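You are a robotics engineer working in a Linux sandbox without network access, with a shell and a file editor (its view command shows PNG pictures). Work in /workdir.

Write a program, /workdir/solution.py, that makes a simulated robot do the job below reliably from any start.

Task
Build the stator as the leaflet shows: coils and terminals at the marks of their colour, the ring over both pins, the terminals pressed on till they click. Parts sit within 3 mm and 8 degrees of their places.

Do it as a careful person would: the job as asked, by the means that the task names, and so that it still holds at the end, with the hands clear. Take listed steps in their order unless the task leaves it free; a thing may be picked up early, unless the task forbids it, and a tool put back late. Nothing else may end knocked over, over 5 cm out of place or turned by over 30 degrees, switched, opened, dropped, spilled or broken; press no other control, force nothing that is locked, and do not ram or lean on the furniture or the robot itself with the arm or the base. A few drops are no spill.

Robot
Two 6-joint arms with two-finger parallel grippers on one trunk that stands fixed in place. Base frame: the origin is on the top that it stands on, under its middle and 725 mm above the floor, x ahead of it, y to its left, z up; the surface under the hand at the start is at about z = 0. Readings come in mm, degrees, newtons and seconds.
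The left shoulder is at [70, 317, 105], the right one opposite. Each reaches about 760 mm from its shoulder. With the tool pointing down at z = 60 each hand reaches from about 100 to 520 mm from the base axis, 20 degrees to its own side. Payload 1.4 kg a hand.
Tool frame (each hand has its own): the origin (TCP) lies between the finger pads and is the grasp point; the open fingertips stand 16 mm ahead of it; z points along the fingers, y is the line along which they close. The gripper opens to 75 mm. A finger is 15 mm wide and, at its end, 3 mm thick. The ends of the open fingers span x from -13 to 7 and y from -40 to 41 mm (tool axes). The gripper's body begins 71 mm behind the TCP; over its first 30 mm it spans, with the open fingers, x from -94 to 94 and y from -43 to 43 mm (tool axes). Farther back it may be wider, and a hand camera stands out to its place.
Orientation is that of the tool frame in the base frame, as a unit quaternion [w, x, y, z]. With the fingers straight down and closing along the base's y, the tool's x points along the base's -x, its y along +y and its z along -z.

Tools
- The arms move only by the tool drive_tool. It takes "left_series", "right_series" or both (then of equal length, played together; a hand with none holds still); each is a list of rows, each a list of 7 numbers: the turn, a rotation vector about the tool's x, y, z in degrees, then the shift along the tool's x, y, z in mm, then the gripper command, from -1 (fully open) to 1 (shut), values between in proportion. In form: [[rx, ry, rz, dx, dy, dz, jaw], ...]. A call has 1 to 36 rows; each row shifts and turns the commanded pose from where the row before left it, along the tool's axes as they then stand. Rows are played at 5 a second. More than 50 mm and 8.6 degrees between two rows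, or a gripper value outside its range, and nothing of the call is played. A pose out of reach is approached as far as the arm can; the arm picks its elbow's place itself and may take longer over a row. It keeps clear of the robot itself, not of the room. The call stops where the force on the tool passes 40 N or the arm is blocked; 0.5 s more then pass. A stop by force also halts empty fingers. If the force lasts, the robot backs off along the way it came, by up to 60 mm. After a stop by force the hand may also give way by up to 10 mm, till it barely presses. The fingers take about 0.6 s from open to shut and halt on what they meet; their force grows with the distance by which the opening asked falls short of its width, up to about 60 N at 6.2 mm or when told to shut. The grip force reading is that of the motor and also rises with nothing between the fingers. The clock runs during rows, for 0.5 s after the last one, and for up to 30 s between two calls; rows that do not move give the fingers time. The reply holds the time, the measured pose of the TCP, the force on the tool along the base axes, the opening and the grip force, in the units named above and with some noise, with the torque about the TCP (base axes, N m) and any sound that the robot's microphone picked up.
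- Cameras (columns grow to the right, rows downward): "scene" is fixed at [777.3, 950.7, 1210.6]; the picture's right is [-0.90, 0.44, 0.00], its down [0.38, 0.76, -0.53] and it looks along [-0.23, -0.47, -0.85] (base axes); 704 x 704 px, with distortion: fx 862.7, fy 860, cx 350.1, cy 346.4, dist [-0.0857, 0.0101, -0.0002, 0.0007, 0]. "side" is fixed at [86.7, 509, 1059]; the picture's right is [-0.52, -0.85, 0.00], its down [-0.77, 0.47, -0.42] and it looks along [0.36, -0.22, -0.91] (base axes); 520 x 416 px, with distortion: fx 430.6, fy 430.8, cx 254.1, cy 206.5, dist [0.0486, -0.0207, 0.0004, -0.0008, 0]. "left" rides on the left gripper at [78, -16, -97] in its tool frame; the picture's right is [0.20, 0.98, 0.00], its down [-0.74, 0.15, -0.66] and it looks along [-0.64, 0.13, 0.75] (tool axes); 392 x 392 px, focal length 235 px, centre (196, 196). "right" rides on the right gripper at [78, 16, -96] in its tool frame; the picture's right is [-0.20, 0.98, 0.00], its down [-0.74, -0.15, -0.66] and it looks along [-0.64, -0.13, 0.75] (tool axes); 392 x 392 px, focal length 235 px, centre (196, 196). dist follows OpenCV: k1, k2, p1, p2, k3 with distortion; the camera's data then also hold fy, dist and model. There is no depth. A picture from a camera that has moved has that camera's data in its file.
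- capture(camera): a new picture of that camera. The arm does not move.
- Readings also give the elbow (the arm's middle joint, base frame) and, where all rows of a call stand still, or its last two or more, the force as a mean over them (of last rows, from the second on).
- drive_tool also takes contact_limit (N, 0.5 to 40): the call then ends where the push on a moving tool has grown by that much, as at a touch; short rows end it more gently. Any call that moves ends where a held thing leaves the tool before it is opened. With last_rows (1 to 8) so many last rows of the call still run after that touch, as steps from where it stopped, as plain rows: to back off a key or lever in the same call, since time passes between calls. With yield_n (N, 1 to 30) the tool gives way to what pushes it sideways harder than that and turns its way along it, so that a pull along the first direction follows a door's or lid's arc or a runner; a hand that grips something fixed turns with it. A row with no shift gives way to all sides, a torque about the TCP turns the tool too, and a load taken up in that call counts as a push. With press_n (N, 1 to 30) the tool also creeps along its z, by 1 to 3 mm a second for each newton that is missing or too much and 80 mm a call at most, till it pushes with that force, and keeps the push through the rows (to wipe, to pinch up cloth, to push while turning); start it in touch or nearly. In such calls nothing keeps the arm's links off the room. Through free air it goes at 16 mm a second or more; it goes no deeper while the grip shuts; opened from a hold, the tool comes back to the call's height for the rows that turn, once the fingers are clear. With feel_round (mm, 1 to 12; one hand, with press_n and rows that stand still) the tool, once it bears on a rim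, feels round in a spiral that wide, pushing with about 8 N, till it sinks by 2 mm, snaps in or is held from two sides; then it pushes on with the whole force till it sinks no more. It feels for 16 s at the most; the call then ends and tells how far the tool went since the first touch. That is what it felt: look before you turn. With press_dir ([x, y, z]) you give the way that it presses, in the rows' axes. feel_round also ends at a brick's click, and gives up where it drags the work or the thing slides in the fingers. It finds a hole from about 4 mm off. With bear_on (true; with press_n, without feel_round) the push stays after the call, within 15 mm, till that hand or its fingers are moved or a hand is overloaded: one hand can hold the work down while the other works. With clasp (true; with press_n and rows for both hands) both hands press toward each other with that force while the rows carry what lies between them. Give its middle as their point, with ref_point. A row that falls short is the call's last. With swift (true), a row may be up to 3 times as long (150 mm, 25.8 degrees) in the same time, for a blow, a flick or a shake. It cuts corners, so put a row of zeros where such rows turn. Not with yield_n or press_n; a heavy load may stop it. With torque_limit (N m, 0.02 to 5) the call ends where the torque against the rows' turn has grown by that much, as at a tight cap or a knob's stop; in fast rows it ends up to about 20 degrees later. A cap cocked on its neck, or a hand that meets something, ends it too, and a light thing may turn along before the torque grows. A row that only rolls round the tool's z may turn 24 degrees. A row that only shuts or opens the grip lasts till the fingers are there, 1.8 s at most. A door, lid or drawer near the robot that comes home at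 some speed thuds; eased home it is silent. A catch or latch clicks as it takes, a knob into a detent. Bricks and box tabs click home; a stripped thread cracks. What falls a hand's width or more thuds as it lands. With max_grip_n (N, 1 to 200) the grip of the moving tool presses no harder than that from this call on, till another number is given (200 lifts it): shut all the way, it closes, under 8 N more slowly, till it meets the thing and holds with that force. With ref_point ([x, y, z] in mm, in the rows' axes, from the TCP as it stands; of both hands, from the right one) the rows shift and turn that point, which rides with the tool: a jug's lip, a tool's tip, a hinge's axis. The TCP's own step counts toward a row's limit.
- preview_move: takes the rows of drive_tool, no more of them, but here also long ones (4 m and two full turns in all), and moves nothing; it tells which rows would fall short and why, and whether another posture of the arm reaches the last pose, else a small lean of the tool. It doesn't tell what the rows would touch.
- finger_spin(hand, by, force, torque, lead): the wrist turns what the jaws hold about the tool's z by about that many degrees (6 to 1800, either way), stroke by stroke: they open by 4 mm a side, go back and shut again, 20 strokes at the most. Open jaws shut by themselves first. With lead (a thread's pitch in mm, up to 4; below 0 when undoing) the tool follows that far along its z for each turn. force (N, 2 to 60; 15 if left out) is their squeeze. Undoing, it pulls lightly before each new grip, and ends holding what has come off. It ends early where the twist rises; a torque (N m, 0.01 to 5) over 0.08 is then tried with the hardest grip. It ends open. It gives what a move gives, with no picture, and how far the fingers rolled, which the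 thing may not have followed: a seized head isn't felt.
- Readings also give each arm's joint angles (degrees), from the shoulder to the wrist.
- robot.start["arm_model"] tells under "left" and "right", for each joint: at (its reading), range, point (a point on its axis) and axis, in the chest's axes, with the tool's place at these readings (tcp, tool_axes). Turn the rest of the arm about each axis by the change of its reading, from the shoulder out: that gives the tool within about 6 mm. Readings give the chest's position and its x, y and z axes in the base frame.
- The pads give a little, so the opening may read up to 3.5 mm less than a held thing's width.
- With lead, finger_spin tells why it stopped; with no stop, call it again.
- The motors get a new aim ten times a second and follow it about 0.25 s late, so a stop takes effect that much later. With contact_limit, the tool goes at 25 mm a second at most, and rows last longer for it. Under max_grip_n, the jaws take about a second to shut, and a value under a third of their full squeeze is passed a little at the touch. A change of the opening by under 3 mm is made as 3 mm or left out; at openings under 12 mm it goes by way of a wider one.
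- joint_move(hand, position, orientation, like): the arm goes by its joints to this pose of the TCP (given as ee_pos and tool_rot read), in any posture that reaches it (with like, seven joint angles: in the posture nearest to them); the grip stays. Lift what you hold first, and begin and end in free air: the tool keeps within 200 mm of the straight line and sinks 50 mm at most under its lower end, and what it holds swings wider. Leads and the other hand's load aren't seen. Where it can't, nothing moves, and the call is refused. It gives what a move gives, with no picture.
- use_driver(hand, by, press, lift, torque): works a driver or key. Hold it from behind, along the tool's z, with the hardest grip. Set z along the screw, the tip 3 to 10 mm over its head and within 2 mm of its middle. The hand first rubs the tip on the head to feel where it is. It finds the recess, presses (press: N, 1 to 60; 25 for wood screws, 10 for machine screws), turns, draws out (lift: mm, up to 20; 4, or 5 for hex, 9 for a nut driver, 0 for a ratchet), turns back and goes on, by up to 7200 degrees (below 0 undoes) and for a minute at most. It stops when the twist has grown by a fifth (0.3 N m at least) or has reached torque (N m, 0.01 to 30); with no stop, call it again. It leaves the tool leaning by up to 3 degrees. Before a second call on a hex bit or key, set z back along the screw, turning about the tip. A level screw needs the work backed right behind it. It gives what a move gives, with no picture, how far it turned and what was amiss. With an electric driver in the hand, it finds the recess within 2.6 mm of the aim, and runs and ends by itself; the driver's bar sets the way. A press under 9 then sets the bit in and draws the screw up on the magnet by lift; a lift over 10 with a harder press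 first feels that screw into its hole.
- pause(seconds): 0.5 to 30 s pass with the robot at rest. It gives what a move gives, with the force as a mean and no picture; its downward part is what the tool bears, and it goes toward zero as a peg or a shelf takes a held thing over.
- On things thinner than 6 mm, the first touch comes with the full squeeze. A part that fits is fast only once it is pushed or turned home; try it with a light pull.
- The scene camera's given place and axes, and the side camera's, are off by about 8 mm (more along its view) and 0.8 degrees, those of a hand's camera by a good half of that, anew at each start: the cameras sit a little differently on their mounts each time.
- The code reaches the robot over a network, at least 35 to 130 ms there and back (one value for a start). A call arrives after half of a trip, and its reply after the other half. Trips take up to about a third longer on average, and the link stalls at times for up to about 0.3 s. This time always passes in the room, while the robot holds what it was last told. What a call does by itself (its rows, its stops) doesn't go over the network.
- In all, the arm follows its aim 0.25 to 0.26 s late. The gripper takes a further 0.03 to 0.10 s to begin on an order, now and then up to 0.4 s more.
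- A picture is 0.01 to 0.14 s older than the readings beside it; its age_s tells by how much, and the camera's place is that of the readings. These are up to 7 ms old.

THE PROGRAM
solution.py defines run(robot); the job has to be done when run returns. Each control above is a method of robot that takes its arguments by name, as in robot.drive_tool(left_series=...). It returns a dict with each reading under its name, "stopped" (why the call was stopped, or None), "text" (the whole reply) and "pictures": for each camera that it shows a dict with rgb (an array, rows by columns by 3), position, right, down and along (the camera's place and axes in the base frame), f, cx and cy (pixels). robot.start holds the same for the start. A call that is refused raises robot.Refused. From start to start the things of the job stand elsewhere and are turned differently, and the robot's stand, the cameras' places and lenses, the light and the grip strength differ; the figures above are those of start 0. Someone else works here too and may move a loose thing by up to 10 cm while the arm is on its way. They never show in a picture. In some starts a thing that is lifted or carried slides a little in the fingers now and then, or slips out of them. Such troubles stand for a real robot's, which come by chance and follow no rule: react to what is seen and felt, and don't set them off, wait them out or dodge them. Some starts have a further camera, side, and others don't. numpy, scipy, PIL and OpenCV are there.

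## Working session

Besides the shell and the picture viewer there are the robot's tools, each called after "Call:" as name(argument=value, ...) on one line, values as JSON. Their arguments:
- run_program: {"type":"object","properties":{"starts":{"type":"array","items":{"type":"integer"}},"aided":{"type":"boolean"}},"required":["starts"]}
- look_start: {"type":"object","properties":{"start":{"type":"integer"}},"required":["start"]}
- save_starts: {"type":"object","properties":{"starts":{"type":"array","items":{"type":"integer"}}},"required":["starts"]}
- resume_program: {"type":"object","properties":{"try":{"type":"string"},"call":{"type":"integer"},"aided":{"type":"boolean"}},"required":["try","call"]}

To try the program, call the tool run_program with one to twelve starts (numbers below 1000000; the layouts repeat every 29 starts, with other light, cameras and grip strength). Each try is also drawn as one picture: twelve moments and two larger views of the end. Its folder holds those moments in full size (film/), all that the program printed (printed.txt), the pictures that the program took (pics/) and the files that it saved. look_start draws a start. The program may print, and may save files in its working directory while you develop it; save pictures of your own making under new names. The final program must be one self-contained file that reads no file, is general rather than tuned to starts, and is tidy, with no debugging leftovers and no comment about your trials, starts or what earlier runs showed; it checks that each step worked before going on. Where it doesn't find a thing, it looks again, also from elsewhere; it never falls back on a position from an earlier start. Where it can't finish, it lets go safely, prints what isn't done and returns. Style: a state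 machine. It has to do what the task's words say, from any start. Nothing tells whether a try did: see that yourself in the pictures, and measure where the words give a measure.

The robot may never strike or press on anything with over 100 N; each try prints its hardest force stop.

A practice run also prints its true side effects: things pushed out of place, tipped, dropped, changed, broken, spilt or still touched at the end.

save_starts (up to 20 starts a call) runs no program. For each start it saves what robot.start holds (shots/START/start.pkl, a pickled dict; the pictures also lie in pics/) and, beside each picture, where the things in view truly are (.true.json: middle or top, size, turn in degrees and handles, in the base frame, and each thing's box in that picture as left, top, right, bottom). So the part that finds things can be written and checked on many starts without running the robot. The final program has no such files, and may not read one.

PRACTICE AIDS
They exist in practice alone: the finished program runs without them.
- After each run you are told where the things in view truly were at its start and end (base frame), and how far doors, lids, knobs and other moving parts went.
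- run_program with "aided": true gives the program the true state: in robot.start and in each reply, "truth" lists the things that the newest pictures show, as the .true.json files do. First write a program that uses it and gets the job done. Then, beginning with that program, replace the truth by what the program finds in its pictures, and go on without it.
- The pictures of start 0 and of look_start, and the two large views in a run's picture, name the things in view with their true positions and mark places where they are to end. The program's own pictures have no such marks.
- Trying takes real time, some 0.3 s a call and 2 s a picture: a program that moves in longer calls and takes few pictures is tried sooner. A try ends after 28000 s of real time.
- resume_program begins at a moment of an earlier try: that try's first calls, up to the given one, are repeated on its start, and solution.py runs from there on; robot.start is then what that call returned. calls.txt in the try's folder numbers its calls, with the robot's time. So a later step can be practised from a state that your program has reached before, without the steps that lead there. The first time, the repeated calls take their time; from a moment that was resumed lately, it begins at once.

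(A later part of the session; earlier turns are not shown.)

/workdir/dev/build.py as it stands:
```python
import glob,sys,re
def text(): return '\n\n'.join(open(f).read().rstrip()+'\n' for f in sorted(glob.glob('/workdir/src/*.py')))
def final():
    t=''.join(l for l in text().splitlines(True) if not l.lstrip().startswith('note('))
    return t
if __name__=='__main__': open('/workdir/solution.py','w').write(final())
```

Call:
run_program(starts=[11,13,6])

```text
start 11: the program ran to its end; ended at 253 s after 192 calls; force stops 0; side effects: none; picture: runs/049_start11/film.png
truly, at the start (base frame, mm): red coil middle [182.0, -14.0, 31.0], turned -88.0 degrees; red coil middle [307.0, -377.0, 28.0], turned -124.0 degrees; yellow coil middle [185.0, -83.0, 31.0], turned -88.0 degrees; yellow coil middle [185.0, -428.0, 31.0], turned -90.0 degrees; blue coil middle [132.0, -15.0, 31.0], turned -88.0 degrees; blue coil middle [370.0, -460.0, 26.0], turned 46.0 degrees; red coil middle [185.0, -498.0, 31.0], turned -90.0 degrees; red coil middle [96.0, -69.0, 27.0], turned 14.0 degrees; yellow coil middle [235.0, -498.0, 31.0], turned -90.0 degrees; yellow coil middle [389.0, -19.0, 26.0], turned -31.0 degrees; blue coil middle [235.0, -428.0, 31.0], turned -90.0 degrees; blue coil middle [326.0, -65.0, 26.0], turned -11.0 degrees; connection ring middle [247.0, 152.0, 13.0], turned -103.0 degrees; red terminal middle [108.0, -562.0, 8.0], turned -65.0 degrees; yellow terminal middle [172.0, -586.0, 8.0], turned -84.0 degrees; blue terminal middle [289.0, -635.0, 8.0], turned 176.0 degrees
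truly, at the end (base frame, mm): red coil middle [182.0, -14.0, 31.0], turned -88.0 degrees; red coil middle [307.0, -377.0, 28.0], turned -124.0 degrees; yellow coil middle [185.0, -83.0, 31.0], turned -88.0 degrees; yellow coil middle [185.0, -428.0, 31.0], turned -90.0 degrees; blue coil middle [132.0, -15.0, 31.0], turned -88.0 degrees; blue coil middle [370.0, -460.0, 26.0], turned 46.0 degrees; red coil middle [185.0, -498.0, 31.0], turned -90.0 degrees; red coil middle [96.0, -69.0, 27.0], turned 14.0 degrees; yellow coil middle [235.0, -498.0, 31.0], turned -90.0 degrees; yellow coil middle [389.0, -19.0, 26.0], turned -31.0 degrees; blue coil middle [235.0, -428.0, 31.0], turned -90.0 degrees; blue coil middle [326.0, -65.0, 26.0], turned -11.0 degrees; connection ring middle [247.0, 152.0, 13.0], turned -103.0 degrees; red terminal middle [108.0, -562.0, 8.0], turned -65.0 degrees; yellow terminal middle [409.0, -569.0, 7.0], turned -90.0 degrees; blue terminal middle [289.0, -635.0, 8.0], turned 176.0 degrees

start 13: the program ran to its end; ended at 281 s after 224 calls; force stops 0; side effects: none; picture: runs/049_start13/film.png
truly, at the start (base frame, mm): red coil middle [197.0, -32.0, 31.0], turned -45.0 degrees; red coil middle [487.0, -260.0, 27.0], turned -26.0 degrees; yellow coil middle [247.0, -82.0, 31.0], turned -45.0 degrees; yellow coil middle [334.0, -360.0, 26.0], turned -133.0 degrees; blue coil middle [101.0, -125.0, 18.0], turned 33.0 degrees; blue coil middle [584.0, -282.0, 26.0], turned -7.0 degrees; red coil middle [235.0, -437.0, 26.0], turned 74.0 degrees; red coil middle [158.0, -263.0, 26.0], turned 61.0 degrees; yellow coil middle [518.0, -398.0, 31.0], turned -45.0 degrees; yellow coil middle [233.0, 3.0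, 31.0], turned -45.0 degrees; blue coil middle [432.0, -307.0, 27.0], turned 138.0 degrees; blue coil middle [282.0, -47.0, 31.0], turned -45.0 degrees; connection ring middle [105.0, 125.0, 13.0], turned -20.0 degrees; red terminal middle [427.0, -578.0, 8.0], turned -161.0 degrees; yellow terminal middle [616.0, -463.0, 8.0], turned -21.0 degrees; blue terminal middle [578.0, -487.0, 8.0], turned -101.0 degrees
truly, at the end (base frame, mm): red coil middle [197.0, -32.0, 31.0], turned -45.0 degrees; red coil middle [487.0, -260.0, 27.0], turned -26.0 degrees; yellow coil middle [247.0, -82.0, 31.0], turned -45.0 degrees; yellow coil middle [334.0, -360.0, 26.0], turned -133.0 degrees; blue coil middle [101.0, -125.0, 18.0], turned 33.0 degrees; blue coil middle [584.0, -282.0, 26.0], turned -7.0 degrees; red coil middle [235.0, -437.0, 26.0], turned 74.0 degrees; red coil middle [158.0, -263.0, 26.0], turned 61.0 degrees; yellow coil middle [518.0, -398.0, 31.0], turned -45.0 degrees; yellow coil middle [233.0, 3.0, 31.0], turned -45.0 degrees; blue coil middle [432.0, -307.0, 27.0], turned 138.0 degrees; blue coil middle [282.0, -47.0, 31.0], turned -45.0 degrees; connection ring middle [105.0, 125.0, 13.0], turned -20.0 degrees; red terminal middle [354.0, -476.0, 8.0], turned 136.0 degrees; yellow terminal middle [616.0, -463.0, 8.0], turned -21.0 degrees; blue terminal middle [578.0, -487.0, 8.0], turned -101.0 degrees

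start 6: the program ran to its end; ended at 413 s after 280 calls; force stops 0; side effects: none; picture: runs/049_start6/film.png
truly, at the start (base frame, mm): red coil middle [193.0, 101.0, 31.0], turned 45.0 degrees; red coil middle [454.0, 433.0, 31.0], turned 45.0 degrees; yellow coil middle [242.0, 150.0, 31.0], turned 45.0 degrees; yellow coil middle [517.0, 186.0, 26.0], turned 25.0 degrees; blue coil middle [228.0, 65.0, 31.0], turned 45.0 degrees; blue coil middle [504.0, 483.0, 31.0], turned 45.0 degrees; red coil middle [640.0, 356.0, 26.0], turned -90.0 degrees; red coil middle [342.0, 50.0, 26.0], turned -105.0 degrees; yellow coil middle [539.0, 447.0, 31.0], turned 45.0 degrees; yellow coil middle [126.0, 207.0, 26.0], turned 117.0 degrees; blue coil middle [490.0, 398.0, 31.0], turned 45.0 degrees; blue coil middle [187.0, 276.0, 26.0], turned 25.0 degrees; connection ring middle [174.0, -118.0, 13.0], turned 108.0 degrees; red terminal middle [684.0, 394.0, 8.0], turned 180.0 degrees; yellow terminal middle [628.0, 471.0, 8.0], turned -174.0 degrees; blue terminal middle [420.0, 532.0, 8.0], turned 176.0 degrees
truly, at the end (base frame, mm): red coil middle [193.0, 101.0, 31.0], turned 45.0 degrees; red coil middle [454.0, 433.0, 31.0], turned 45.0 degrees; yellow coil middle [242.0, 150.0, 31.0], turned 45.0 degrees; yellow coil middle [517.0, 186.0, 26.0], turned 25.0 degrees; blue coil middle [228.0, 65.0, 31.0], turned 45.0 degrees; blue coil middle [504.0, 483.0, 31.0], turned 45.0 degrees; red coil middle [640.0, 356.0, 26.0], turned -90.0 degrees; red coil middle [342.0, 50.0, 26.0], turned -105.0 degrees; yellow coil middle [539.0, 447.0, 31.0], turned 45.0 degrees; yellow coil middle [126.0, 207.0, 26.0], turned 117.0 degrees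; blue coil middle [490.0, 398.0, 31.0], turned 45.0 degrees; blue coil middle [187.0, 276.0, 26.0], turned 25.0 degrees; connection ring middle [174.0, -118.0, 13.0], turned 108.0 degrees; red terminal middle [684.0, 394.0, 8.0], turned 180.0 degrees; yellow terminal middle [628.0, 471.0, 8.0], turned -174.0 degrees; blue terminal middle [435.0, 111.0, 8.0], turned 88.0 degrees
```

```bash
cd /workdir; cp dev/final_045.py solution.py; for d in runs/049*; do echo == $d; grep -E "PRINT|drag |Error|STOPPED|leaflet" $d/log.txt | cut -c1-170; done
```

```text
== runs/049_start11
[18 17s p5] leaflet [ 446.7 -220.     0. ] -176.00
[100 145s p25] PRINT cannot set there
[140 193s p30] drag yellow terminal [ 421.  -387.2    7.6] [36.2  2.5  0. ] [ 386.8 -390.1   19.5] [-22.7  18.3 108.   53.5   0.7 -92.3]
[144 198s p31] drag yellow terminal [ 422.3 -386.3    7.6] [36.2  2.5  0. ] [ 386.8 -390.1   19.5] [-22.7  18.3 108.   53.5   0.7 -92.3]
[162 218s p32] PRINT SHOVED [array([ 25., 166.,  15.])]
[176 236s p34] PRINT RESULT True 1
[190 250s p36] PRINT crowded
== runs/049_start13
[18 15s p5] leaflet [497.5 -54.7   0. ] -130.00
[78 108s p21] PRINT trouble the red terminal isn't where it was
[95 126s p23] PRINT cannot set there
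[123 161s p27] PRINT cannot set there
[156 198s p31] STOPPED stopped in row 2 (right hand): the force on the tool changed by as much as was asked; the commanded pose now l [ 0.5  1.2 -0.2]
[164 204s p32] drag red terminal [ 599.1 -183.8    7.6] [21. 25.  0.] [ 580.3 -203.6   19.8] [  6.1  52.5  53.3  66.8   2.3 -93.6]
[168 210s p33] drag red terminal [ 598.2 -183.     7.6] [21. 25.  0.] [ 580.3 -203.6   19.8] [  6.1  52.5  53.3  66.8   2.3 -93.6]
[187 227s p34] PRINT SHOVED [array([ 22., 164.,  15.])]
[205 259s p37] PRINT RESULT True 1
[214 269s p38] STOPPED stopped in row 5 (right hand): the force on the tool changed by as much as was asked; the commanded pose now l [ 0.8 -1.4  0. ]
== runs/049_start6
[18 17s p5] leaflet [310.3 512.3   0. ] -50.00
[93 150s p23] PRINT cannot set there
[132 196s p28] drag blue terminal [202.  388.2   7.6] [-15.7  18.7   0. ] [218.6 369.4  19.5] [ 25.   -6.3 135.9  54.6   0.1   8.1]
[136 204s p29] drag blue terminal [202.5 387.6   7.6] [-15.7  18.7   0. ] [218.6 369.4  19.5] [ 25.   -6.3 135.9  54.6   0.1   8.1]
[143 211s p29] STOPPED a posture is barred [0.8 0.3 0.2]
[151 218s p30] PRINT SHOVED [array([  26., -163.,    8.]), array([-144.,  281.,    8.])]
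[166 236s p32] PRINT RESULT True 1
[206 291s p37] drag blue terminal [457.6 601.8   7.6] [-16.1  19.2   0. ] [472.3 580.8  20.4] [ 32.   59.7  38.1  75.9   2.7 -13.9]
[210 299s p38] drag blue terminal [458.9 600.2   7.6] [-16.1  19.2   0. ] [472.3 580.8  20.4] [ 32.   59.7  38.1  75.9   2.7 -13.9]
[225 327s p39] PRINT SHOVED [array([ 15., 173.,   8.])]
[225 327s p39] drag blue terminal [452.6 611.8   7.6] [ -8.  -69.5   0. ] [455.1 626.3  31.6] [ 30.6  51.7  55.1  59.4  22.7 -21.1]
[229 332s p40] drag blue terminal [451.8 610.2   7.6] [ -8.1 -69.5   0. ] [456.6 628.9  32. ] [ 29.4  64.5  31.7  80.6  21.4 -49.4]
[263 390s p43] PRINT RESULT True 2
[271 400s p44] STOPPED stopped in row 5 (left hand): the force on the tool changed by as much as was asked; the commanded pose now li [-0.4  1.   0.3]
```

```bash
cd /workdir; python3 dev/autowrap.py; python3 dev/build.py && python3 dev/lint.py; cp solution.py dev/final_050.py; diff dev/final_045.py solution.py
```

```text
no docstring: ['__init__', '__init__', '__init__', '__init__', '__init__', '__init__']
1096a1097,1099
> # The room that is left about the leaflet, unless a part lies too close to it for that.
> BERTH = 10
> 
1104a1108
>         self.berth = BERTH
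1118a1123,1127
>     def close_in(self, part):
>         """Leaves no more room about the leaflet than the part does that is to be taken."""
>         gap = leaflet_shape().distance(apply(inverse(self.leaflet) @ part.pose, part.shape.corners)).min()
>         self.berth = np.clip(gap - 4, -8, BERTH)
> 
1246c1255,1257
<             blocks += [apply(world.leaflet, box(-200, 10 - 0.58 * z, -218, 218, 0, z + 20)) for z in range(0, 270, 20)]
---
>             berth, levels = world.berth, [*range(0, 20, 5), *range(20, 281, 20)]
>             blocks += [apply(world.leaflet, box(-190 - berth, berth - 0.58 * low, -208 - berth, 208 + berth, 0, high))
>                        for low, high in zip(levels, levels[1:])]
1556c1567
< RAKES = np.array([turn(yaw * Z) @ turn(-lean * Y) @ turn(roll * Z) @ FLIP @ shift([-0.6, 0, -16])
---
> RAKES = np.array([turn(yaw * Z) @ turn(-lean * Y) @ turn(tilt * X) @ turn(roll * Z) @ FLIP @ shift([-0.6, 0, -16])
1558c1569
<                   for yaw in (-10, 0, 10)])
---
>                   for yaw, tilt in ((-10, 0), (0, 0), (10, 0), (0, -20), (0, 20), (0, -40), (0, 40))])
1583a1595,1597
>     # The part may graze what it passes.
>     core = apply(part.pose, part.shape.edges[::6, 0])
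>     core[:, :2] += (part.place - core)[:, :2] * 7 / part.shape.radius
1587c1601
<         depths = others.depth(np.array([shift(step) @ part.pose for step in steps]), part.shape.edges[::6, 0], 1)
---
>         depths = others.depth(np.array([shift(step) for step in steps]), core, 1)
1803a1818
>             self.world.close_in(part)
1872a1888
>             self.world.close_in(part)
2333,2334c2349,2350
<     def side_views(self):
<         """Two views of the housing, from its left and from its right."""
---
>     def side_views(self, swing=0):
>         """Two views of the housing, from its left and from its right, or swung round by that much from there."""
2336c2352
<         sides = [polar(0.57, bearing(middle - self.arm.base) + angle, 0.82) for angle in (-90, 90)]
---
>         sides = [polar(0.57, bearing(middle - self.arm.base) + swing + angle, 0.82) for angle in (-90, 90)]
2347c2363
<         """Looks whether the part that was let go sits in its place, from two sides if it doesn't seem so."""
---
>         """Looks whether the part that was let go sits in its place, from more sides if it doesn't seem so."""
2353c2369
<             found = self.measure(self.side_views(), part)
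---
>             found = next(filter(None, (self.measure(self.side_views(swing), part) for swing in (0, 55, -55))), None)
```

Call:
run_program(starts=[194,195,196,197,198,199,200,201,202,208])

```text
start 194: the program ran to its end; ended at 1094 s after 861 calls; force stops 0; side effects: none; picture: runs/050_start194/film.png
truly, at the start (base frame, mm): red coil middle [255.0, -50.0, 31.0], turned -78.0 degrees; red coil middle [453.0, -475.0, 26.0], turned -52.0 degrees; yellow coil middle [270.0, -118.0, 31.0], turned -78.0 degrees; yellow coil middle [240.0, -488.0, 31.0], turned -89.0 degrees; blue coil middle [146.0, 17.0, 26.0], turned -87.0 degrees; blue coil middle [342.0, -556.0, 31.0], turned -89.0 degrees; red coil middle [129.0, -537.0, 26.0], turned -86.0 degrees; red coil middle [221.0, -129.0, 31.0], turned -78.0 degrees; yellow coil middle [292.0, -557.0, 31.0], turned -89.0 degrees; yellow coil middle [416.0, -7.0, 26.0], turned 83.0 degrees; blue coil middle [309.0, -420.0, 26.0], turned 111.0 degrees; blue coil middle [443.0, -67.0, 26.0], turned -136.0 degrees; connection ring middle [385.0, 218.0, 13.0], turned -88.0 degrees; red terminal middle [178.0, -612.0, 8.0], turned 43.0 degrees; yellow terminal middle [304.0, -643.0, 8.0], turned 32.0 degrees; blue terminal middle [345.0, -684.0, 8.0], turned 11.0 degrees
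truly, at the end (base frame, mm): red coil middle [320.0, -247.0, 46.0], turned 90.0 degrees; red coil middle [294.0, -254.0, 46.0], turned 121.0 degrees; yellow coil middle [275.0, -274.0, 46.0], turned 151.0 degrees; yellow coil middle [372.0, -300.0, 46.0], turned 0.0 degrees; blue coil middle [366.0, -274.0, 46.0], turned 30.0 degrees; blue coil middle [274.0, -327.0, 46.0], turned -150.0 degrees; red coil middle [320.0, -352.0, 46.0], turned -90.0 degrees; red coil middle [347.0, -346.0, 46.0], turned -60.0 degrees; yellow coil middle [267.0, -300.0, 46.0], turned -180.0 degrees; yellow coil middle [365.0, -326.0, 46.0], turned -30.0 degrees; blue coil middle [346.0, -254.0, 46.0], turned 60.0 degrees; blue coil middle [294.0, -345.0, 46.0], turned -120.0 degrees; connection ring middle [320.0, -293.0, 84.0], turned -90.0 degrees; red terminal middle [281.0, -267.0, 99.0], turned -11.0 degrees; yellow terminal middle [269.0, -299.0, 99.0], turned -47.0 degrees; blue terminal middle [281.0, -332.0, 99.0], turned -56.0 degrees
Trouble in set_down: the blue terminal isn't where it was
The stator is built.

start 195: the program ran to its end; ended at 1255 s after 974 calls; force stops 0; side effects: none; picture: runs/050_start195/film.png
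truly, at the start (base frame, mm): red coil middle [487.0, 424.0, 31.0], turned -136.0 degrees; red coil middle [241.0, 79.0, 31.0], turned -137.0 degrees; yellow coil middle [437.0, 376.0, 31.0], turned -136.0 degrees; yellow coil middle [139.0, 249.0, 26.0], turned 21.0 degrees; blue coil middle [452.0, 460.0, 31.0], turned -136.0 degrees; blue coil middle [259.0, -9.0, 26.0], turned -33.0 degrees; red coil middle [121.0, 104.0, 31.0], turned -137.0 degrees; red coil middle [359.0, 358.0, 26.0], turned -6.0 degrees; yellow coil middle [156.0, 68.0, 31.0], turned -137.0 degrees; yellow coil middle [604.0, 238.0, 26.0], turned -72.0 degrees; blue coil middle [207.0, 116.0, 31.0], turned -137.0 degrees; blue coil middle [506.0, 144.0, 26.0], turned 115.0 degrees; connection ring middle [712.0, 462.0, 13.0], turned 71.0 degrees; red terminal middle [2.0, 101.0, 14.0], turned -160.0 degrees; yellow terminal middle [151.0, -22.0, 8.0], turned 120.0 degrees; blue terminal middle [285.0, -58.0, 8.0], turned 5.0 degrees
truly, at the end (base frame, mm): red coil middle [381.0, 249.0, 46.0], turned 73.0 degrees; red coil middle [354.0, 147.0, 46.0], turned -105.0 degrees; yellow coil middle [405.0, 160.0, 46.0], turned -45.0 degrees; yellow coil middle [354.0, 249.0, 46.0], turned 104.0 degrees; blue coil middle [317.0, 211.0, 46.0], turned 165.0 degrees; blue coil middle [419.0, 184.0, 46.0], turned -15.0 degrees; red coil middle [405.0, 235.0, 46.0], turned 45.0 degrees; red coil middle [330.0, 161.0, 46.0], turned -134.0 degrees; yellow coil middle [330.0, 235.0, 46.0], turned 134.0 degrees; yellow coil middle [382.0, 147.0, 46.0], turned -75.0 degrees; blue coil middle [317.0, 184.0, 46.0], turned -165.0 degrees; blue coil middle [418.0, 211.0, 46.0], turned 15.0 degrees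; connection ring middle [372.0, 202.0, 84.0], turned -135.0 degrees; red terminal middle [363.0, 248.0, 99.0], turned -85.0 degrees; yellow terminal middle [331.0, 233.0, 99.0], turned -123.0 degrees; blue terminal middle [317.0, 202.0, 99.0], turned 43.0 degrees
Trouble in fetch: there is no clear way
Trouble in fetch: the yellow coil isn't where it was
The stator is built.

start 196: the program ran to its end; ended at 1335 s after 1013 calls; force stops 0; side effects: none; picture: runs/050_start196/film.png
truly, at the start (base frame, mm): red coil middle [500.0, 436.0, 31.0], turned -131.0 degrees; red coil middle [301.0, 22.0, 31.0], turned -127.0 degrees; yellow coil middle [454.0, 383.0, 31.0], turned -131.0 degrees; yellow coil middle [221.0, 82.0, 31.0], turned -127.0 degrees; blue coil middle [462.0, 469.0, 31.0], turned -131.0 degrees; blue coil middle [259.0, -34.0, 31.0], turned -127.0 degrees; red coil middle [149.0, 214.0, 26.0], turned 120.0 degrees; red coil middle [416.0, 416.0, 31.0], turned -131.0 degrees; yellow coil middle [219.0, -4.0, 31.0], turned -127.0 degrees; yellow coil middle [574.0, 283.0, 26.0], turned 37.0 degrees; blue coil middle [261.0, 52.0, 31.0], turned -127.0 degrees; blue coil middle [521.0, 253.0, 26.0], turned -49.0 degrees; connection ring middle [621.0, 572.0, 13.0], turned -107.0 degrees; red terminal middle [56.0, 117.0, 8.0], turned -24.0 degrees; yellow terminal middle [90.0, -36.0, 8.0], turned -143.0 degrees; blue terminal middle [166.0, -115.0, 8.0], turned -77.0 degrees
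truly, at the end (base frame, mm): red coil middle [405.0, 235.0, 46.0], turned 45.0 degrees; red coil middle [354.0, 147.0, 46.0], turned -105.0 degrees; yellow coil middle [381.0, 148.0, 46.0], turned -75.0 degrees; yellow coil middle [331.0, 235.0, 46.0], turned 135.0 degrees; blue coil middle [418.0, 184.0, 46.0], turned -15.0 degrees; blue coil middle [317.0, 184.0, 46.0], turned -166.0 degrees; red coil middle [381.0, 249.0, 46.0], turned 75.0 degrees; red coil middle [331.0, 161.0, 46.0], turned -135.0 degrees; yellow coil middle [405.0, 161.0, 46.0], turned -45.0 degrees; yellow coil middle [354.0, 248.0, 46.0], turned 105.0 degrees; blue coil middle [317.0, 212.0, 46.0], turned 165.0 degrees; blue coil middle [419.0, 211.0, 46.0], turned 15.0 degrees; connection ring middle [372.0, 202.0, 84.0], turned -135.0 degrees; red terminal middle [363.0, 248.0, 99.0], turned 52.0 degrees; yellow terminal middle [331.0, 234.0, 99.0], turned 33.0 degrees; blue terminal middle [317.0, 202.0, 99.0], turned 88.0 degrees
Trouble in pick_up: the red coil has slipped out
Trouble in fetch: the blue coil isn't where it was
The stator is built.

start 197: the program ran to its end; ended at 1517 s after 1097 calls; force stops 0; side effects: none; picture: runs/050_start197/film.png
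truly, at the start (base frame, mm): red coil middle [166.0, -138.0, 31.0], turned -43.0 degrees; red coil middle [534.0, -216.0, 26.0], turned -56.0 degrees; yellow coil middle [217.0, -186.0, 31.0], turned -43.0 degrees; yellow coil middle [253.0, -400.0, 26.0], turned -58.0 degrees; blue coil middle [132.0, -174.0, 31.0], turned -43.0 degrees; blue coil middle [553.0, -433.0, 31.0], turned -45.0 degrees; red coil middle [344.0, -456.0, 26.0], turned -146.0 degrees; red coil middle [183.0, -222.0, 31.0], turned -43.0 degrees; yellow coil middle [518.0, -468.0, 31.0], turned -45.0 degrees; yellow coil middle [280.0, 19.0, 26.0], turned -145.0 degrees; blue coil middle [468.0, -419.0, 31.0], turned -45.0 degrees; blue coil middle [276.0, -89.0, 26.0], turned 54.0 degrees; connection ring middle [158.0, 65.0, 13.0], turned -138.0 degrees; red terminal middle [537.0, -571.0, 8.0], turned -67.0 degrees; yellow terminal middle [614.0, -408.0, 8.0], turned 139.0 degrees; blue terminal middle [703.0, -452.0, 8.0], turned -35.0 degrees
truly, at the end (base frame, mm): red coil middle [317.0, -254.0, 46.0], turned 165.0 degrees; red coil middle [405.0, -305.0, 46.0], turned -46.0 degrees; yellow coil middle [331.0, -306.0, 46.0], turned -135.0 degrees; yellow coil middle [317.0, -282.0, 46.0], turned -164.0 degrees; blue coil middle [355.0, -320.0, 46.0], turned -105.0 degrees; blue coil middle [381.0, -218.0, 46.0], turned 75.0 degrees; red coil middle [330.0, -232.0, 46.0], turned 135.0 degrees; red coil middle [418.0, -282.0, 46.0], turned -16.0 degrees; yellow coil middle [419.0, -255.0, 46.0], turned 15.0 degrees; yellow coil middle [405.0, -231.0, 46.0], turned 45.0 degrees; blue coil middle [382.0, -320.0, 46.0], turned -75.0 degrees; blue coil middle [354.0, -218.0,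 46.0], turned 105.0 degrees; connection ring middle [363.0, -264.0, 84.0], turned -45.0 degrees; red terminal middle [317.0, -273.0, 99.0], turned 125.0 degrees; yellow terminal middle [332.0, -305.0, 99.0], turned 122.0 degrees; blue terminal middle [364.0, -319.0, 99.0], turned 149.0 degrees
Trouble in insert_coil: the red coil has slipped out
Trouble in pick_up: something is under the fingers
The stator is built.

start 198: the program ran to its end; ended at 1004 s after 773 calls; force stops 0; side effects: none; picture: runs/050_start198/film.png
truly, at the start (base frame, mm): red coil middle [181.0, -61.0, 31.0], turned -67.0 degrees; red coil middle [513.0, -424.0, 26.0], turned 127.0 degrees; yellow coil middle [208.0, -126.0, 31.0], turned -67.0 degrees; yellow coil middle [230.0, -463.0, 31.0], turned -91.0 degrees; blue coil middle [135.0, -81.0, 31.0], turned -67.0 degrees; blue coil middle [414.0, -603.0, 26.0], turned 41.0 degrees; red coil middle [229.0, -533.0, 31.0], turned -91.0 degrees; red coil middle [162.0, -145.0, 31.0], turned -67.0 degrees; yellow coil middle [139.0, -556.0, 26.0], turned 57.0 degrees; yellow coil middle [227.0, -42.0, 31.0], turned -67.0 degrees; blue coil middle [280.0, -464.0, 31.0], turned -91.0 degrees; blue coil middle [382.0, -39.0, 26.0], turned -48.0 degrees; connection ring middle [418.0, 113.0, 13.0], turned 170.0 degrees; red terminal middle [145.0, -492.0, 8.0], turned 20.0 degrees; yellow terminal middle [232.0, -647.0, 8.0], turned -60.0 degrees; blue terminal middle [346.0, -737.0, 8.0], turned -15.0 degrees
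truly, at the end (base frame, mm): red coil middle [320.0, -353.0, 46.0], turned -91.0 degrees; red coil middle [294.0, -255.0, 46.0], turned 120.0 degrees; yellow coil middle [365.0, -327.0, 46.0], turned -30.0 degrees; yellow coil middle [268.0, -300.0, 46.0], turned -180.0 degrees; blue coil middle [366.0, -274.0, 46.0], turned 30.0 degrees; blue coil middle [347.0, -254.0, 46.0], turned 60.0 degrees; red coil middle [320.0, -247.0, 46.0], turned 91.0 degrees; red coil middle [346.0, -346.0, 46.0], turned -59.0 degrees; yellow coil middle [373.0, -301.0, 46.0], turned 0.0 degrees; yellow coil middle [275.0, -274.0, 46.0], turned 150.0 degrees; blue coil middle [274.0, -326.0, 46.0], turned -150.0 degrees; blue coil middle [294.0, -345.0, 46.0], turned -121.0 degrees; connection ring middle [320.0, -294.0, 84.0], turned -90.0 degrees; red terminal middle [281.0, -268.0, 99.0], turned -73.0 degrees; yellow terminal middle [269.0, -301.0, 99.0], turned 90.0 degrees; blue terminal middle [281.0, -333.0, 99.0], turned 76.0 degrees
Trouble in set_down: the blue terminal isn't where it was
The stator is built.

start 199: the program ran to its end; ended at 1389 s after 1028 calls; force stops 0; side effects: none; picture: runs/050_start199/film.png
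truly, at the start (base frame, mm): red coil middle [200.0, -44.0, 31.0], turned -89.0 degrees; red coil middle [412.0, -453.0, 26.0], turned 60.0 degrees; yellow coil middle [202.0, -114.0, 31.0], turned -89.0 degrees; yellow coil middle [235.0, -478.0, 31.0], turned -90.0 degrees; blue coil middle [150.0, -45.0, 31.0], turned -89.0 degrees; blue coil middle [408.0, -533.0, 26.0], turned -157.0 degrees; red coil middle [154.0, -521.0, 26.0], turned -134.0 degrees; red coil middle [68.0, -97.0, 18.0], turned -3.0 degrees; yellow coil middle [285.0, -548.0, 31.0], turned -90.0 degrees; yellow coil middle [250.0, -43.0, 31.0], turned -89.0 degrees; blue coil middle [285.0, -478.0, 31.0], turned -90.0 degrees; blue coil middle [345.0, -73.0, 26.0], turned 109.0 degrees; connection ring middle [333.0, 181.0, 13.0], turned 174.0 degrees; red terminal middle [286.0, -646.0, 8.0], turned 49.0 degrees; yellow terminal middle [155.0, -702.0, 8.0], turned -161.0 degrees; blue terminal middle [237.0, -640.0, 8.0], turned -151.0 degrees
truly, at the end (base frame, mm): red coil middle [294.0, -254.0, 46.0], turned 120.0 degrees; red coil middle [319.0, -247.0, 46.0], turned 88.0 degrees; yellow coil middle [366.0, -327.0, 46.0], turned -29.0 degrees; yellow coil middle [267.0, -300.0, 46.0], turned 180.0 degrees; blue coil middle [294.0, -346.0, 46.0], turned -121.0 degrees; blue coil middle [346.0, -255.0, 46.0], turned 60.0 degrees; red coil middle [346.0, -346.0, 46.0], turned -60.0 degrees; red coil middle [320.0, -353.0, 46.0], turned -90.0 degrees; yellow coil middle [373.0, -300.0, 46.0], turned 0.0 degrees; yellow coil middle [274.0, -274.0, 46.0], turned 150.0 degrees; blue coil middle [274.0, -326.0, 46.0], turned -149.0 degrees; blue coil middle [365.0, -274.0, 46.0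], turned 30.0 degrees; connection ring middle [320.0, -294.0, 84.0], turned -90.0 degrees; red terminal middle [281.0, -268.0, 99.0], turned -84.0 degrees; yellow terminal middle [269.0, -301.0, 99.0], turned 116.0 degrees; blue terminal middle [281.0, -333.0, 99.0], turned 79.0 degrees
The stator is built.

start 200: the program ran to its end; ended at 1341 s after 994 calls; force stops 0; side effects: none; picture: runs/050_start200/film.png
truly, at the start (base frame, mm): red coil middle [496.0, 402.0, 31.0], turned -133.0 degrees; red coil middle [321.0, 60.0, 27.0], turned 151.0 degrees; yellow coil middle [448.0, 351.0, 31.0], turned -133.0 degrees; yellow coil middle [196.0, 131.0, 31.0], turned -135.0 degrees; blue coil middle [459.0, 436.0, 31.0], turned -133.0 degrees; blue coil middle [281.0, -30.0, 26.0], turned 174.0 degrees; red coil middle [146.0, 82.0, 31.0], turned -135.0 degrees; red coil middle [381.0, 422.0, 26.0], turned 42.0 degrees; yellow coil middle [182.0, 46.0, 31.0], turned -135.0 degrees; yellow coil middle [586.0, 301.0, 26.0], turned 50.0 degrees; blue coil middle [231.0, 96.0, 31.0], turned -135.0 degrees; blue coil middle [584.0, 213.0, 26.0], turned 173.0 degrees; connection ring middle [586.0, 575.0, 13.0], turned 76.0 degrees; red terminal middle [107.0, 184.0, 8.0], turned -113.0 degrees; yellow terminal middle [80.0, -1.0, 8.0], turned -66.0 degrees; blue terminal middle [200.0, -134.0, 8.0], turned -2.0 degrees
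truly, at the end (base frame, mm): red coil middle [405.0, 235.0, 46.0], turned 46.0 degrees; red coil middle [331.0, 161.0, 46.0], turned -135.0 degrees; yellow coil middle [405.0, 161.0, 46.0], turned -45.0 degrees; yellow coil middle [330.0, 235.0, 46.0], turned 135.0 degrees; blue coil middle [317.0, 184.0, 46.0], turned -166.0 degrees; blue coil middle [419.0, 184.0, 46.0], turned -15.0 degrees; red coil middle [354.0, 147.0, 46.0], turned -105.0 degrees; red coil middle [381.0, 248.0, 46.0], turned 75.0 degrees; yellow coil middle [382.0, 147.0, 46.0], turned -75.0 degrees; yellow coil middle [354.0, 249.0, 46.0], turned 105.0 degrees; blue coil middle [317.0, 211.0, 46.0], turned 165.0 degrees; blue coil middle [419.0, 211.0, 46.0], turned 15.0 degrees; connection ring middle [373.0, 203.0, 84.0], turned -135.0 degrees; red terminal middle [364.0, 249.0, 99.0], turned 94.0 degrees; yellow terminal middle [332.0, 234.0, 99.0], turned 92.0 degrees; blue terminal middle [317.0, 202.0, 99.0], turned -133.0 degrees
Trouble in pick_up: the yellow coil has slipped out
Trouble in set_down: the blue coil has slipped out
The stator is built.

start 201: the program ran to its end; ended at 1188 s after 925 calls; force stops 0; side effects: none; picture: runs/050_start201/film.png
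truly, at the start (base frame, mm): red coil middle [194.0, -44.0, 31.0], turned -97.0 degrees; red coil middle [424.0, -473.0, 26.0], turned 15.0 degrees; yellow coil middle [185.0, -113.0, 31.0], turned -97.0 degrees; yellow coil middle [235.0, -478.0, 31.0], turned -90.0 degrees; blue coil middle [107.0, 41.0, 18.0], turned -94.0 degrees; blue coil middle [497.0, -540.0, 26.0], turned 131.0 degrees; red coil middle [235.0, -548.0, 31.0], turned -90.0 degrees; red coil middle [96.0, -80.0, 27.0], turned 5.0 degrees; yellow coil middle [285.0, -548.0, 31.0], turned -90.0 degrees; yellow coil middle [375.0, -89.0, 26.0], turned -76.0 degrees; blue coil middle [273.0, -422.0, 27.0], turned 104.0 degrees; blue coil middle [277.0, -111.0, 27.0], turned -178.0 degrees; connection ring middle [321.0, 128.0, 13.0], turned -122.0 degrees; red terminal middle [274.0, -616.0, 8.0], turned -172.0 degrees; yellow terminal middle [255.0, -715.0, 8.0], turned 80.0 degrees; blue terminal middle [364.0, -616.0, 8.0], turned -31.0 degrees
truly, at the end (base frame, mm): red coil middle [320.0, -247.0, 46.0], turned 90.0 degrees; red coil middle [294.0, -254.0, 46.0], turned 121.0 degrees; yellow coil middle [373.0, -300.0, 46.0], turned 0.0 degrees; yellow coil middle [274.0, -274.0, 46.0], turned 149.0 degrees; blue coil middle [294.0, -346.0, 46.0], turned -121.0 degrees; blue coil middle [275.0, -326.0, 46.0], turned -150.0 degrees; red coil middle [320.0, -352.0, 46.0], turned -90.0 degrees; red coil middle [346.0, -346.0, 46.0], turned -60.0 degrees; yellow coil middle [268.0, -300.0, 46.0], turned 180.0 degrees; yellow coil middle [366.0, -327.0, 46.0], turned -30.0 degrees; blue coil middle [366.0, -273.0, 46.0], turned 30.0 degrees; blue coil middle [346.0, -255.0, 46.0],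 turned 60.0 degrees; connection ring middle [320.0, -294.0, 84.0], turned -90.0 degrees; red terminal middle [281.0, -268.0, 99.0], turned -51.0 degrees; yellow terminal middle [269.0, -301.0, 99.0], turned -58.0 degrees; blue terminal middle [281.0, -333.0, 99.0], turned -107.0 degrees
The stator is built.

start 202: the program ran to its end; ended at 1423 s after 1053 calls; force stops 0; side effects: none; picture: runs/050_start202/film.png
truly, at the start (base frame, mm): red coil middle [171.0, -51.0, 31.0], turned -45.0 degrees; red coil middle [575.0, -223.0, 31.0], turned -21.0 degrees; yellow coil middle [221.0, -101.0, 31.0], turned -45.0 degrees; yellow coil middle [267.0, -314.0, 26.0], turned 90.0 degrees; blue coil middle [136.0, -87.0, 31.0], turned -45.0 degrees; blue coil middle [640.0, -247.0, 31.0], turned -21.0 degrees; red coil middle [272.0, -412.0, 26.0], turned 78.0 degrees; red coil middle [131.0, -198.0, 26.0], turned -5.0 degrees; yellow coil middle [623.0, -294.0, 31.0], turned -21.0 degrees; yellow coil middle [276.0, 94.0, 26.0], turned 100.0 degrees; blue coil middle [557.0, -270.0, 31.0], turned -21.0 degrees; blue coil middle [410.0, -4.0, 26.0], turned -105.0 degrees; connection ring middle [100.0, 126.0, 13.0], turned -65.0 degrees; red terminal middle [435.0, -549.0, 8.0], turned 140.0 degrees; yellow terminal middle [391.0, -495.0, 8.0], turned 155.0 degrees; blue terminal middle [723.0, -367.0, 8.0], turned -161.0 degrees
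truly, at the end (base frame, mm): red coil middle [405.0, -236.0, 46.0], turned -45.0 degrees; red coil middle [418.0, -212.0, 46.0], turned -14.0 degrees; yellow coil middle [331.0, -235.0, 46.0], turned -135.0 degrees; yellow coil middle [405.0, -161.0, 46.0], turned 45.0 degrees; blue coil middle [354.0, -249.0, 46.0], turned -105.0 degrees; blue coil middle [354.0, -147.0, 46.0], turned 105.0 degrees; red coil middle [317.0, -184.0, 46.0], turned 165.0 degrees; red coil middle [330.0, -161.0, 46.0], turned 134.0 degrees; yellow coil middle [418.0, -184.0, 46.0], turned 15.0 degrees; yellow coil middle [317.0, -211.0, 46.0], turned -164.0 degrees; blue coil middle [382.0, -147.0, 46.0], turned 75.0 degrees; blue coil middle [381.0, -249.0, 46.0], turned -75.0 degrees; connection ring middle [363.0, -194.0, 84.0], turned -45.0 degrees; red terminal middle [317.0, -203.0, 99.0], turned -111.0 degrees; yellow terminal middle [332.0, -235.0, 99.0], turned -86.0 degrees; blue terminal middle [363.0, -249.0, 99.0], turned -71.0 degrees
Trouble in set_down: the blue coil has slipped out
The stator is built.

start 208: the program ran to its end; ended at 1635 s after 1229 calls; force stops 0; side effects: none; picture: runs/050_start208/film.png
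truly, at the start (base frame, mm): red coil middle [174.0, -64.0, 31.0], turned -45.0 degrees; red coil middle [555.0, -298.0, 26.0], turned 37.0 degrees; yellow coil middle [224.0, -113.0, 31.0], turned -45.0 degrees; yellow coil middle [404.0, -396.0, 31.0], turned -46.0 degrees; blue coil middle [139.0, -99.0, 31.0], turned -45.0 degrees; blue coil middle [612.0, -349.0, 26.0], turned 116.0 degrees; red coil middle [453.0, -446.0, 31.0], turned -46.0 degrees; red coil middle [112.0, -193.0, 26.0], turned 123.0 degrees; yellow coil middle [489.0, -411.0, 31.0], turned -46.0 degrees; yellow coil middle [378.0, -31.0, 26.0], turned -13.0 degrees; blue coil middle [440.0, -361.0, 31.0], turned -46.0 degrees; blue coil middle [259.0, -77.0, 31.0], turned -45.0 degrees; connection ring middle [93.0, 113.0, 13.0], turned 38.0 degrees; red terminal middle [521.0, -579.0, 8.0], turned -28.0 degrees; yellow terminal middle [616.0, -532.0, 8.0], turned 177.0 degrees; blue terminal middle [800.0, -377.0, 8.0], turned 87.0 degrees
truly, at the end (base frame, mm): red coil middle [419.0, -212.0, 46.0], turned -14.0 degrees; red coil middle [330.0, -161.0, 46.0], turned 135.0 degrees; yellow coil middle [405.0, -161.0, 46.0], turned 45.0 degrees; yellow coil middle [331.0, -235.0, 46.0], turned -135.0 degrees; blue coil middle [354.0, -248.0, 46.0], turned -105.0 degrees; blue coil middle [381.0, -147.0, 46.0], turned 75.0 degrees; red coil middle [405.0, -235.0, 46.0], turned -46.0 degrees; red coil middle [317.0, -184.0, 46.0], turned 165.0 degrees; yellow coil middle [419.0, -184.0, 46.0], turned 15.0 degrees; yellow coil middle [317.0, -212.0, 46.0], turned -165.0 degrees; blue coil middle [382.0, -249.0, 46.0], turned -75.0 degrees; blue coil middle [354.0, -147.0, 46.0],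 turned 105.0 degrees; connection ring middle [363.0, -193.0, 84.0], turned -45.0 degrees; red terminal middle [317.0, -202.0, 99.0], turned 123.0 degrees; yellow terminal middle [332.0, -234.0, 99.0], turned 147.0 degrees; blue terminal middle [364.0, -249.0, 99.0], turned 53.0 degrees
Trouble in make_room: something is under the fingers
Trouble in make_room: the blue terminal isn't where it was
Trouble in make_room: something is under the fingers
Trouble in make_room: the blue terminal isn't where it was
Trouble in make_room: the blue terminal isn't where it was
Trouble in make_room: something is under the fingers
Trouble in make_room: something is under the fingers
The stator is built.
```

```bash
cd /workdir && cmp solution.py dev/final_050.py && echo same && wc -l solution.py && python3 -m py_compile solution.py && echo compiled && grep -nE "open\(|truth|\.true|pickle|imread|imwrite|np\.load|np\.save" solution.py | head; grep -niE "start [0-9]|trial|run 0|earlier run|debug" solution.py | head; ls
```

```text
same
2453 solution.py
compiled
__pycache__
dev
pics
runs
shots
solution.py
src
src_bak_034
start0
v
```

```bash
cd /workdir && ls runs | tail -15; for d in $(ls -d runs/050* 2>/dev/null); do echo "== $d"; ls $d | head -20; done; for f in $(find runs -path '*050*' -name printed.txt | sort); do echo "=== $f"; tail -n 25 $f; done
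```

```text
048_start13
048_start6
049_start11
049_start13
049_start6
050_start194
050_start195
050_start196
050_start197
050_start198
050_start199
050_start200
050_start201
050_start202
050_start208
== runs/050_start194
calls.txt
film
film.png
pics
printed.txt
solution.py
== runs/050_start195
calls.txt
film
film.png
pics
printed.txt
solution.py
== runs/050_start196
calls.txt
film
film.png
pics
printed.txt
solution.py
== runs/050_start197
calls.txt
film
film.png
pics
printed.txt
solution.py
== runs/050_start198
calls.txt
film
film.png
pics
printed.txt
solution.py
== runs/050_start199
calls.txt
film
film.png
pics
printed.txt
solution.py
== runs/050_start200
calls.txt
film
film.png
pics
printed.txt
solution.py
== runs/050_start201
calls.txt
film
film.png
pics
printed.txt
solution.py
== runs/050_start202
calls.txt
film
film.png
pics
printed.txt
solution.py
== runs/050_start208
calls.txt
film
film.png
pics
printed.txt
solution.py
=== runs/050_start194/printed.txt
Trouble in set_down: the blue terminal isn't where it was
The stator is built.
=== runs/050_start195/printed.txt
Trouble in fetch: there is no clear way
Trouble in fetch: the yellow coil isn't where it was
The stator is built.
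=== runs/050_start196/printed.txt
Trouble in pick_up: the red coil has slipped out
Trouble in fetch: the blue coil isn't where it was
The stator is built.
=== runs/050_start197/printed.txt
Trouble in insert_coil: the red coil has slipped out
Trouble in pick_up: something is under the fingers
The stator is built.
=== runs/050_start198/printed.txt
Trouble in set_down: the blue terminal isn't where it was
The stator is built.
=== runs/050_start199/printed.txt
The stator is built.
=== runs/050_start200/printed.txt
Trouble in pick_up: the yellow coil has slipped out
Trouble in set_down: the blue coil has slipped out
The stator is built.
=== runs/050_start201/printed.txt
The stator is built.
=== runs/050_start202/printed.txt
Trouble in set_down: the blue coil has slipped out
The stator is built.
=== runs/050_start208/printed.txt
Trouble in make_room: something is under the fingers
Trouble in make_room: the blue terminal isn't where it was
Trouble in make_room: something is under the fingers
Trouble in make_room: the blue terminal isn't where it was
Trouble in make_room: the blue terminal isn't where it was
Trouble in make_room: something is under the fingers
Trouble in make_room: something is under the fingers
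The stator is built.
```

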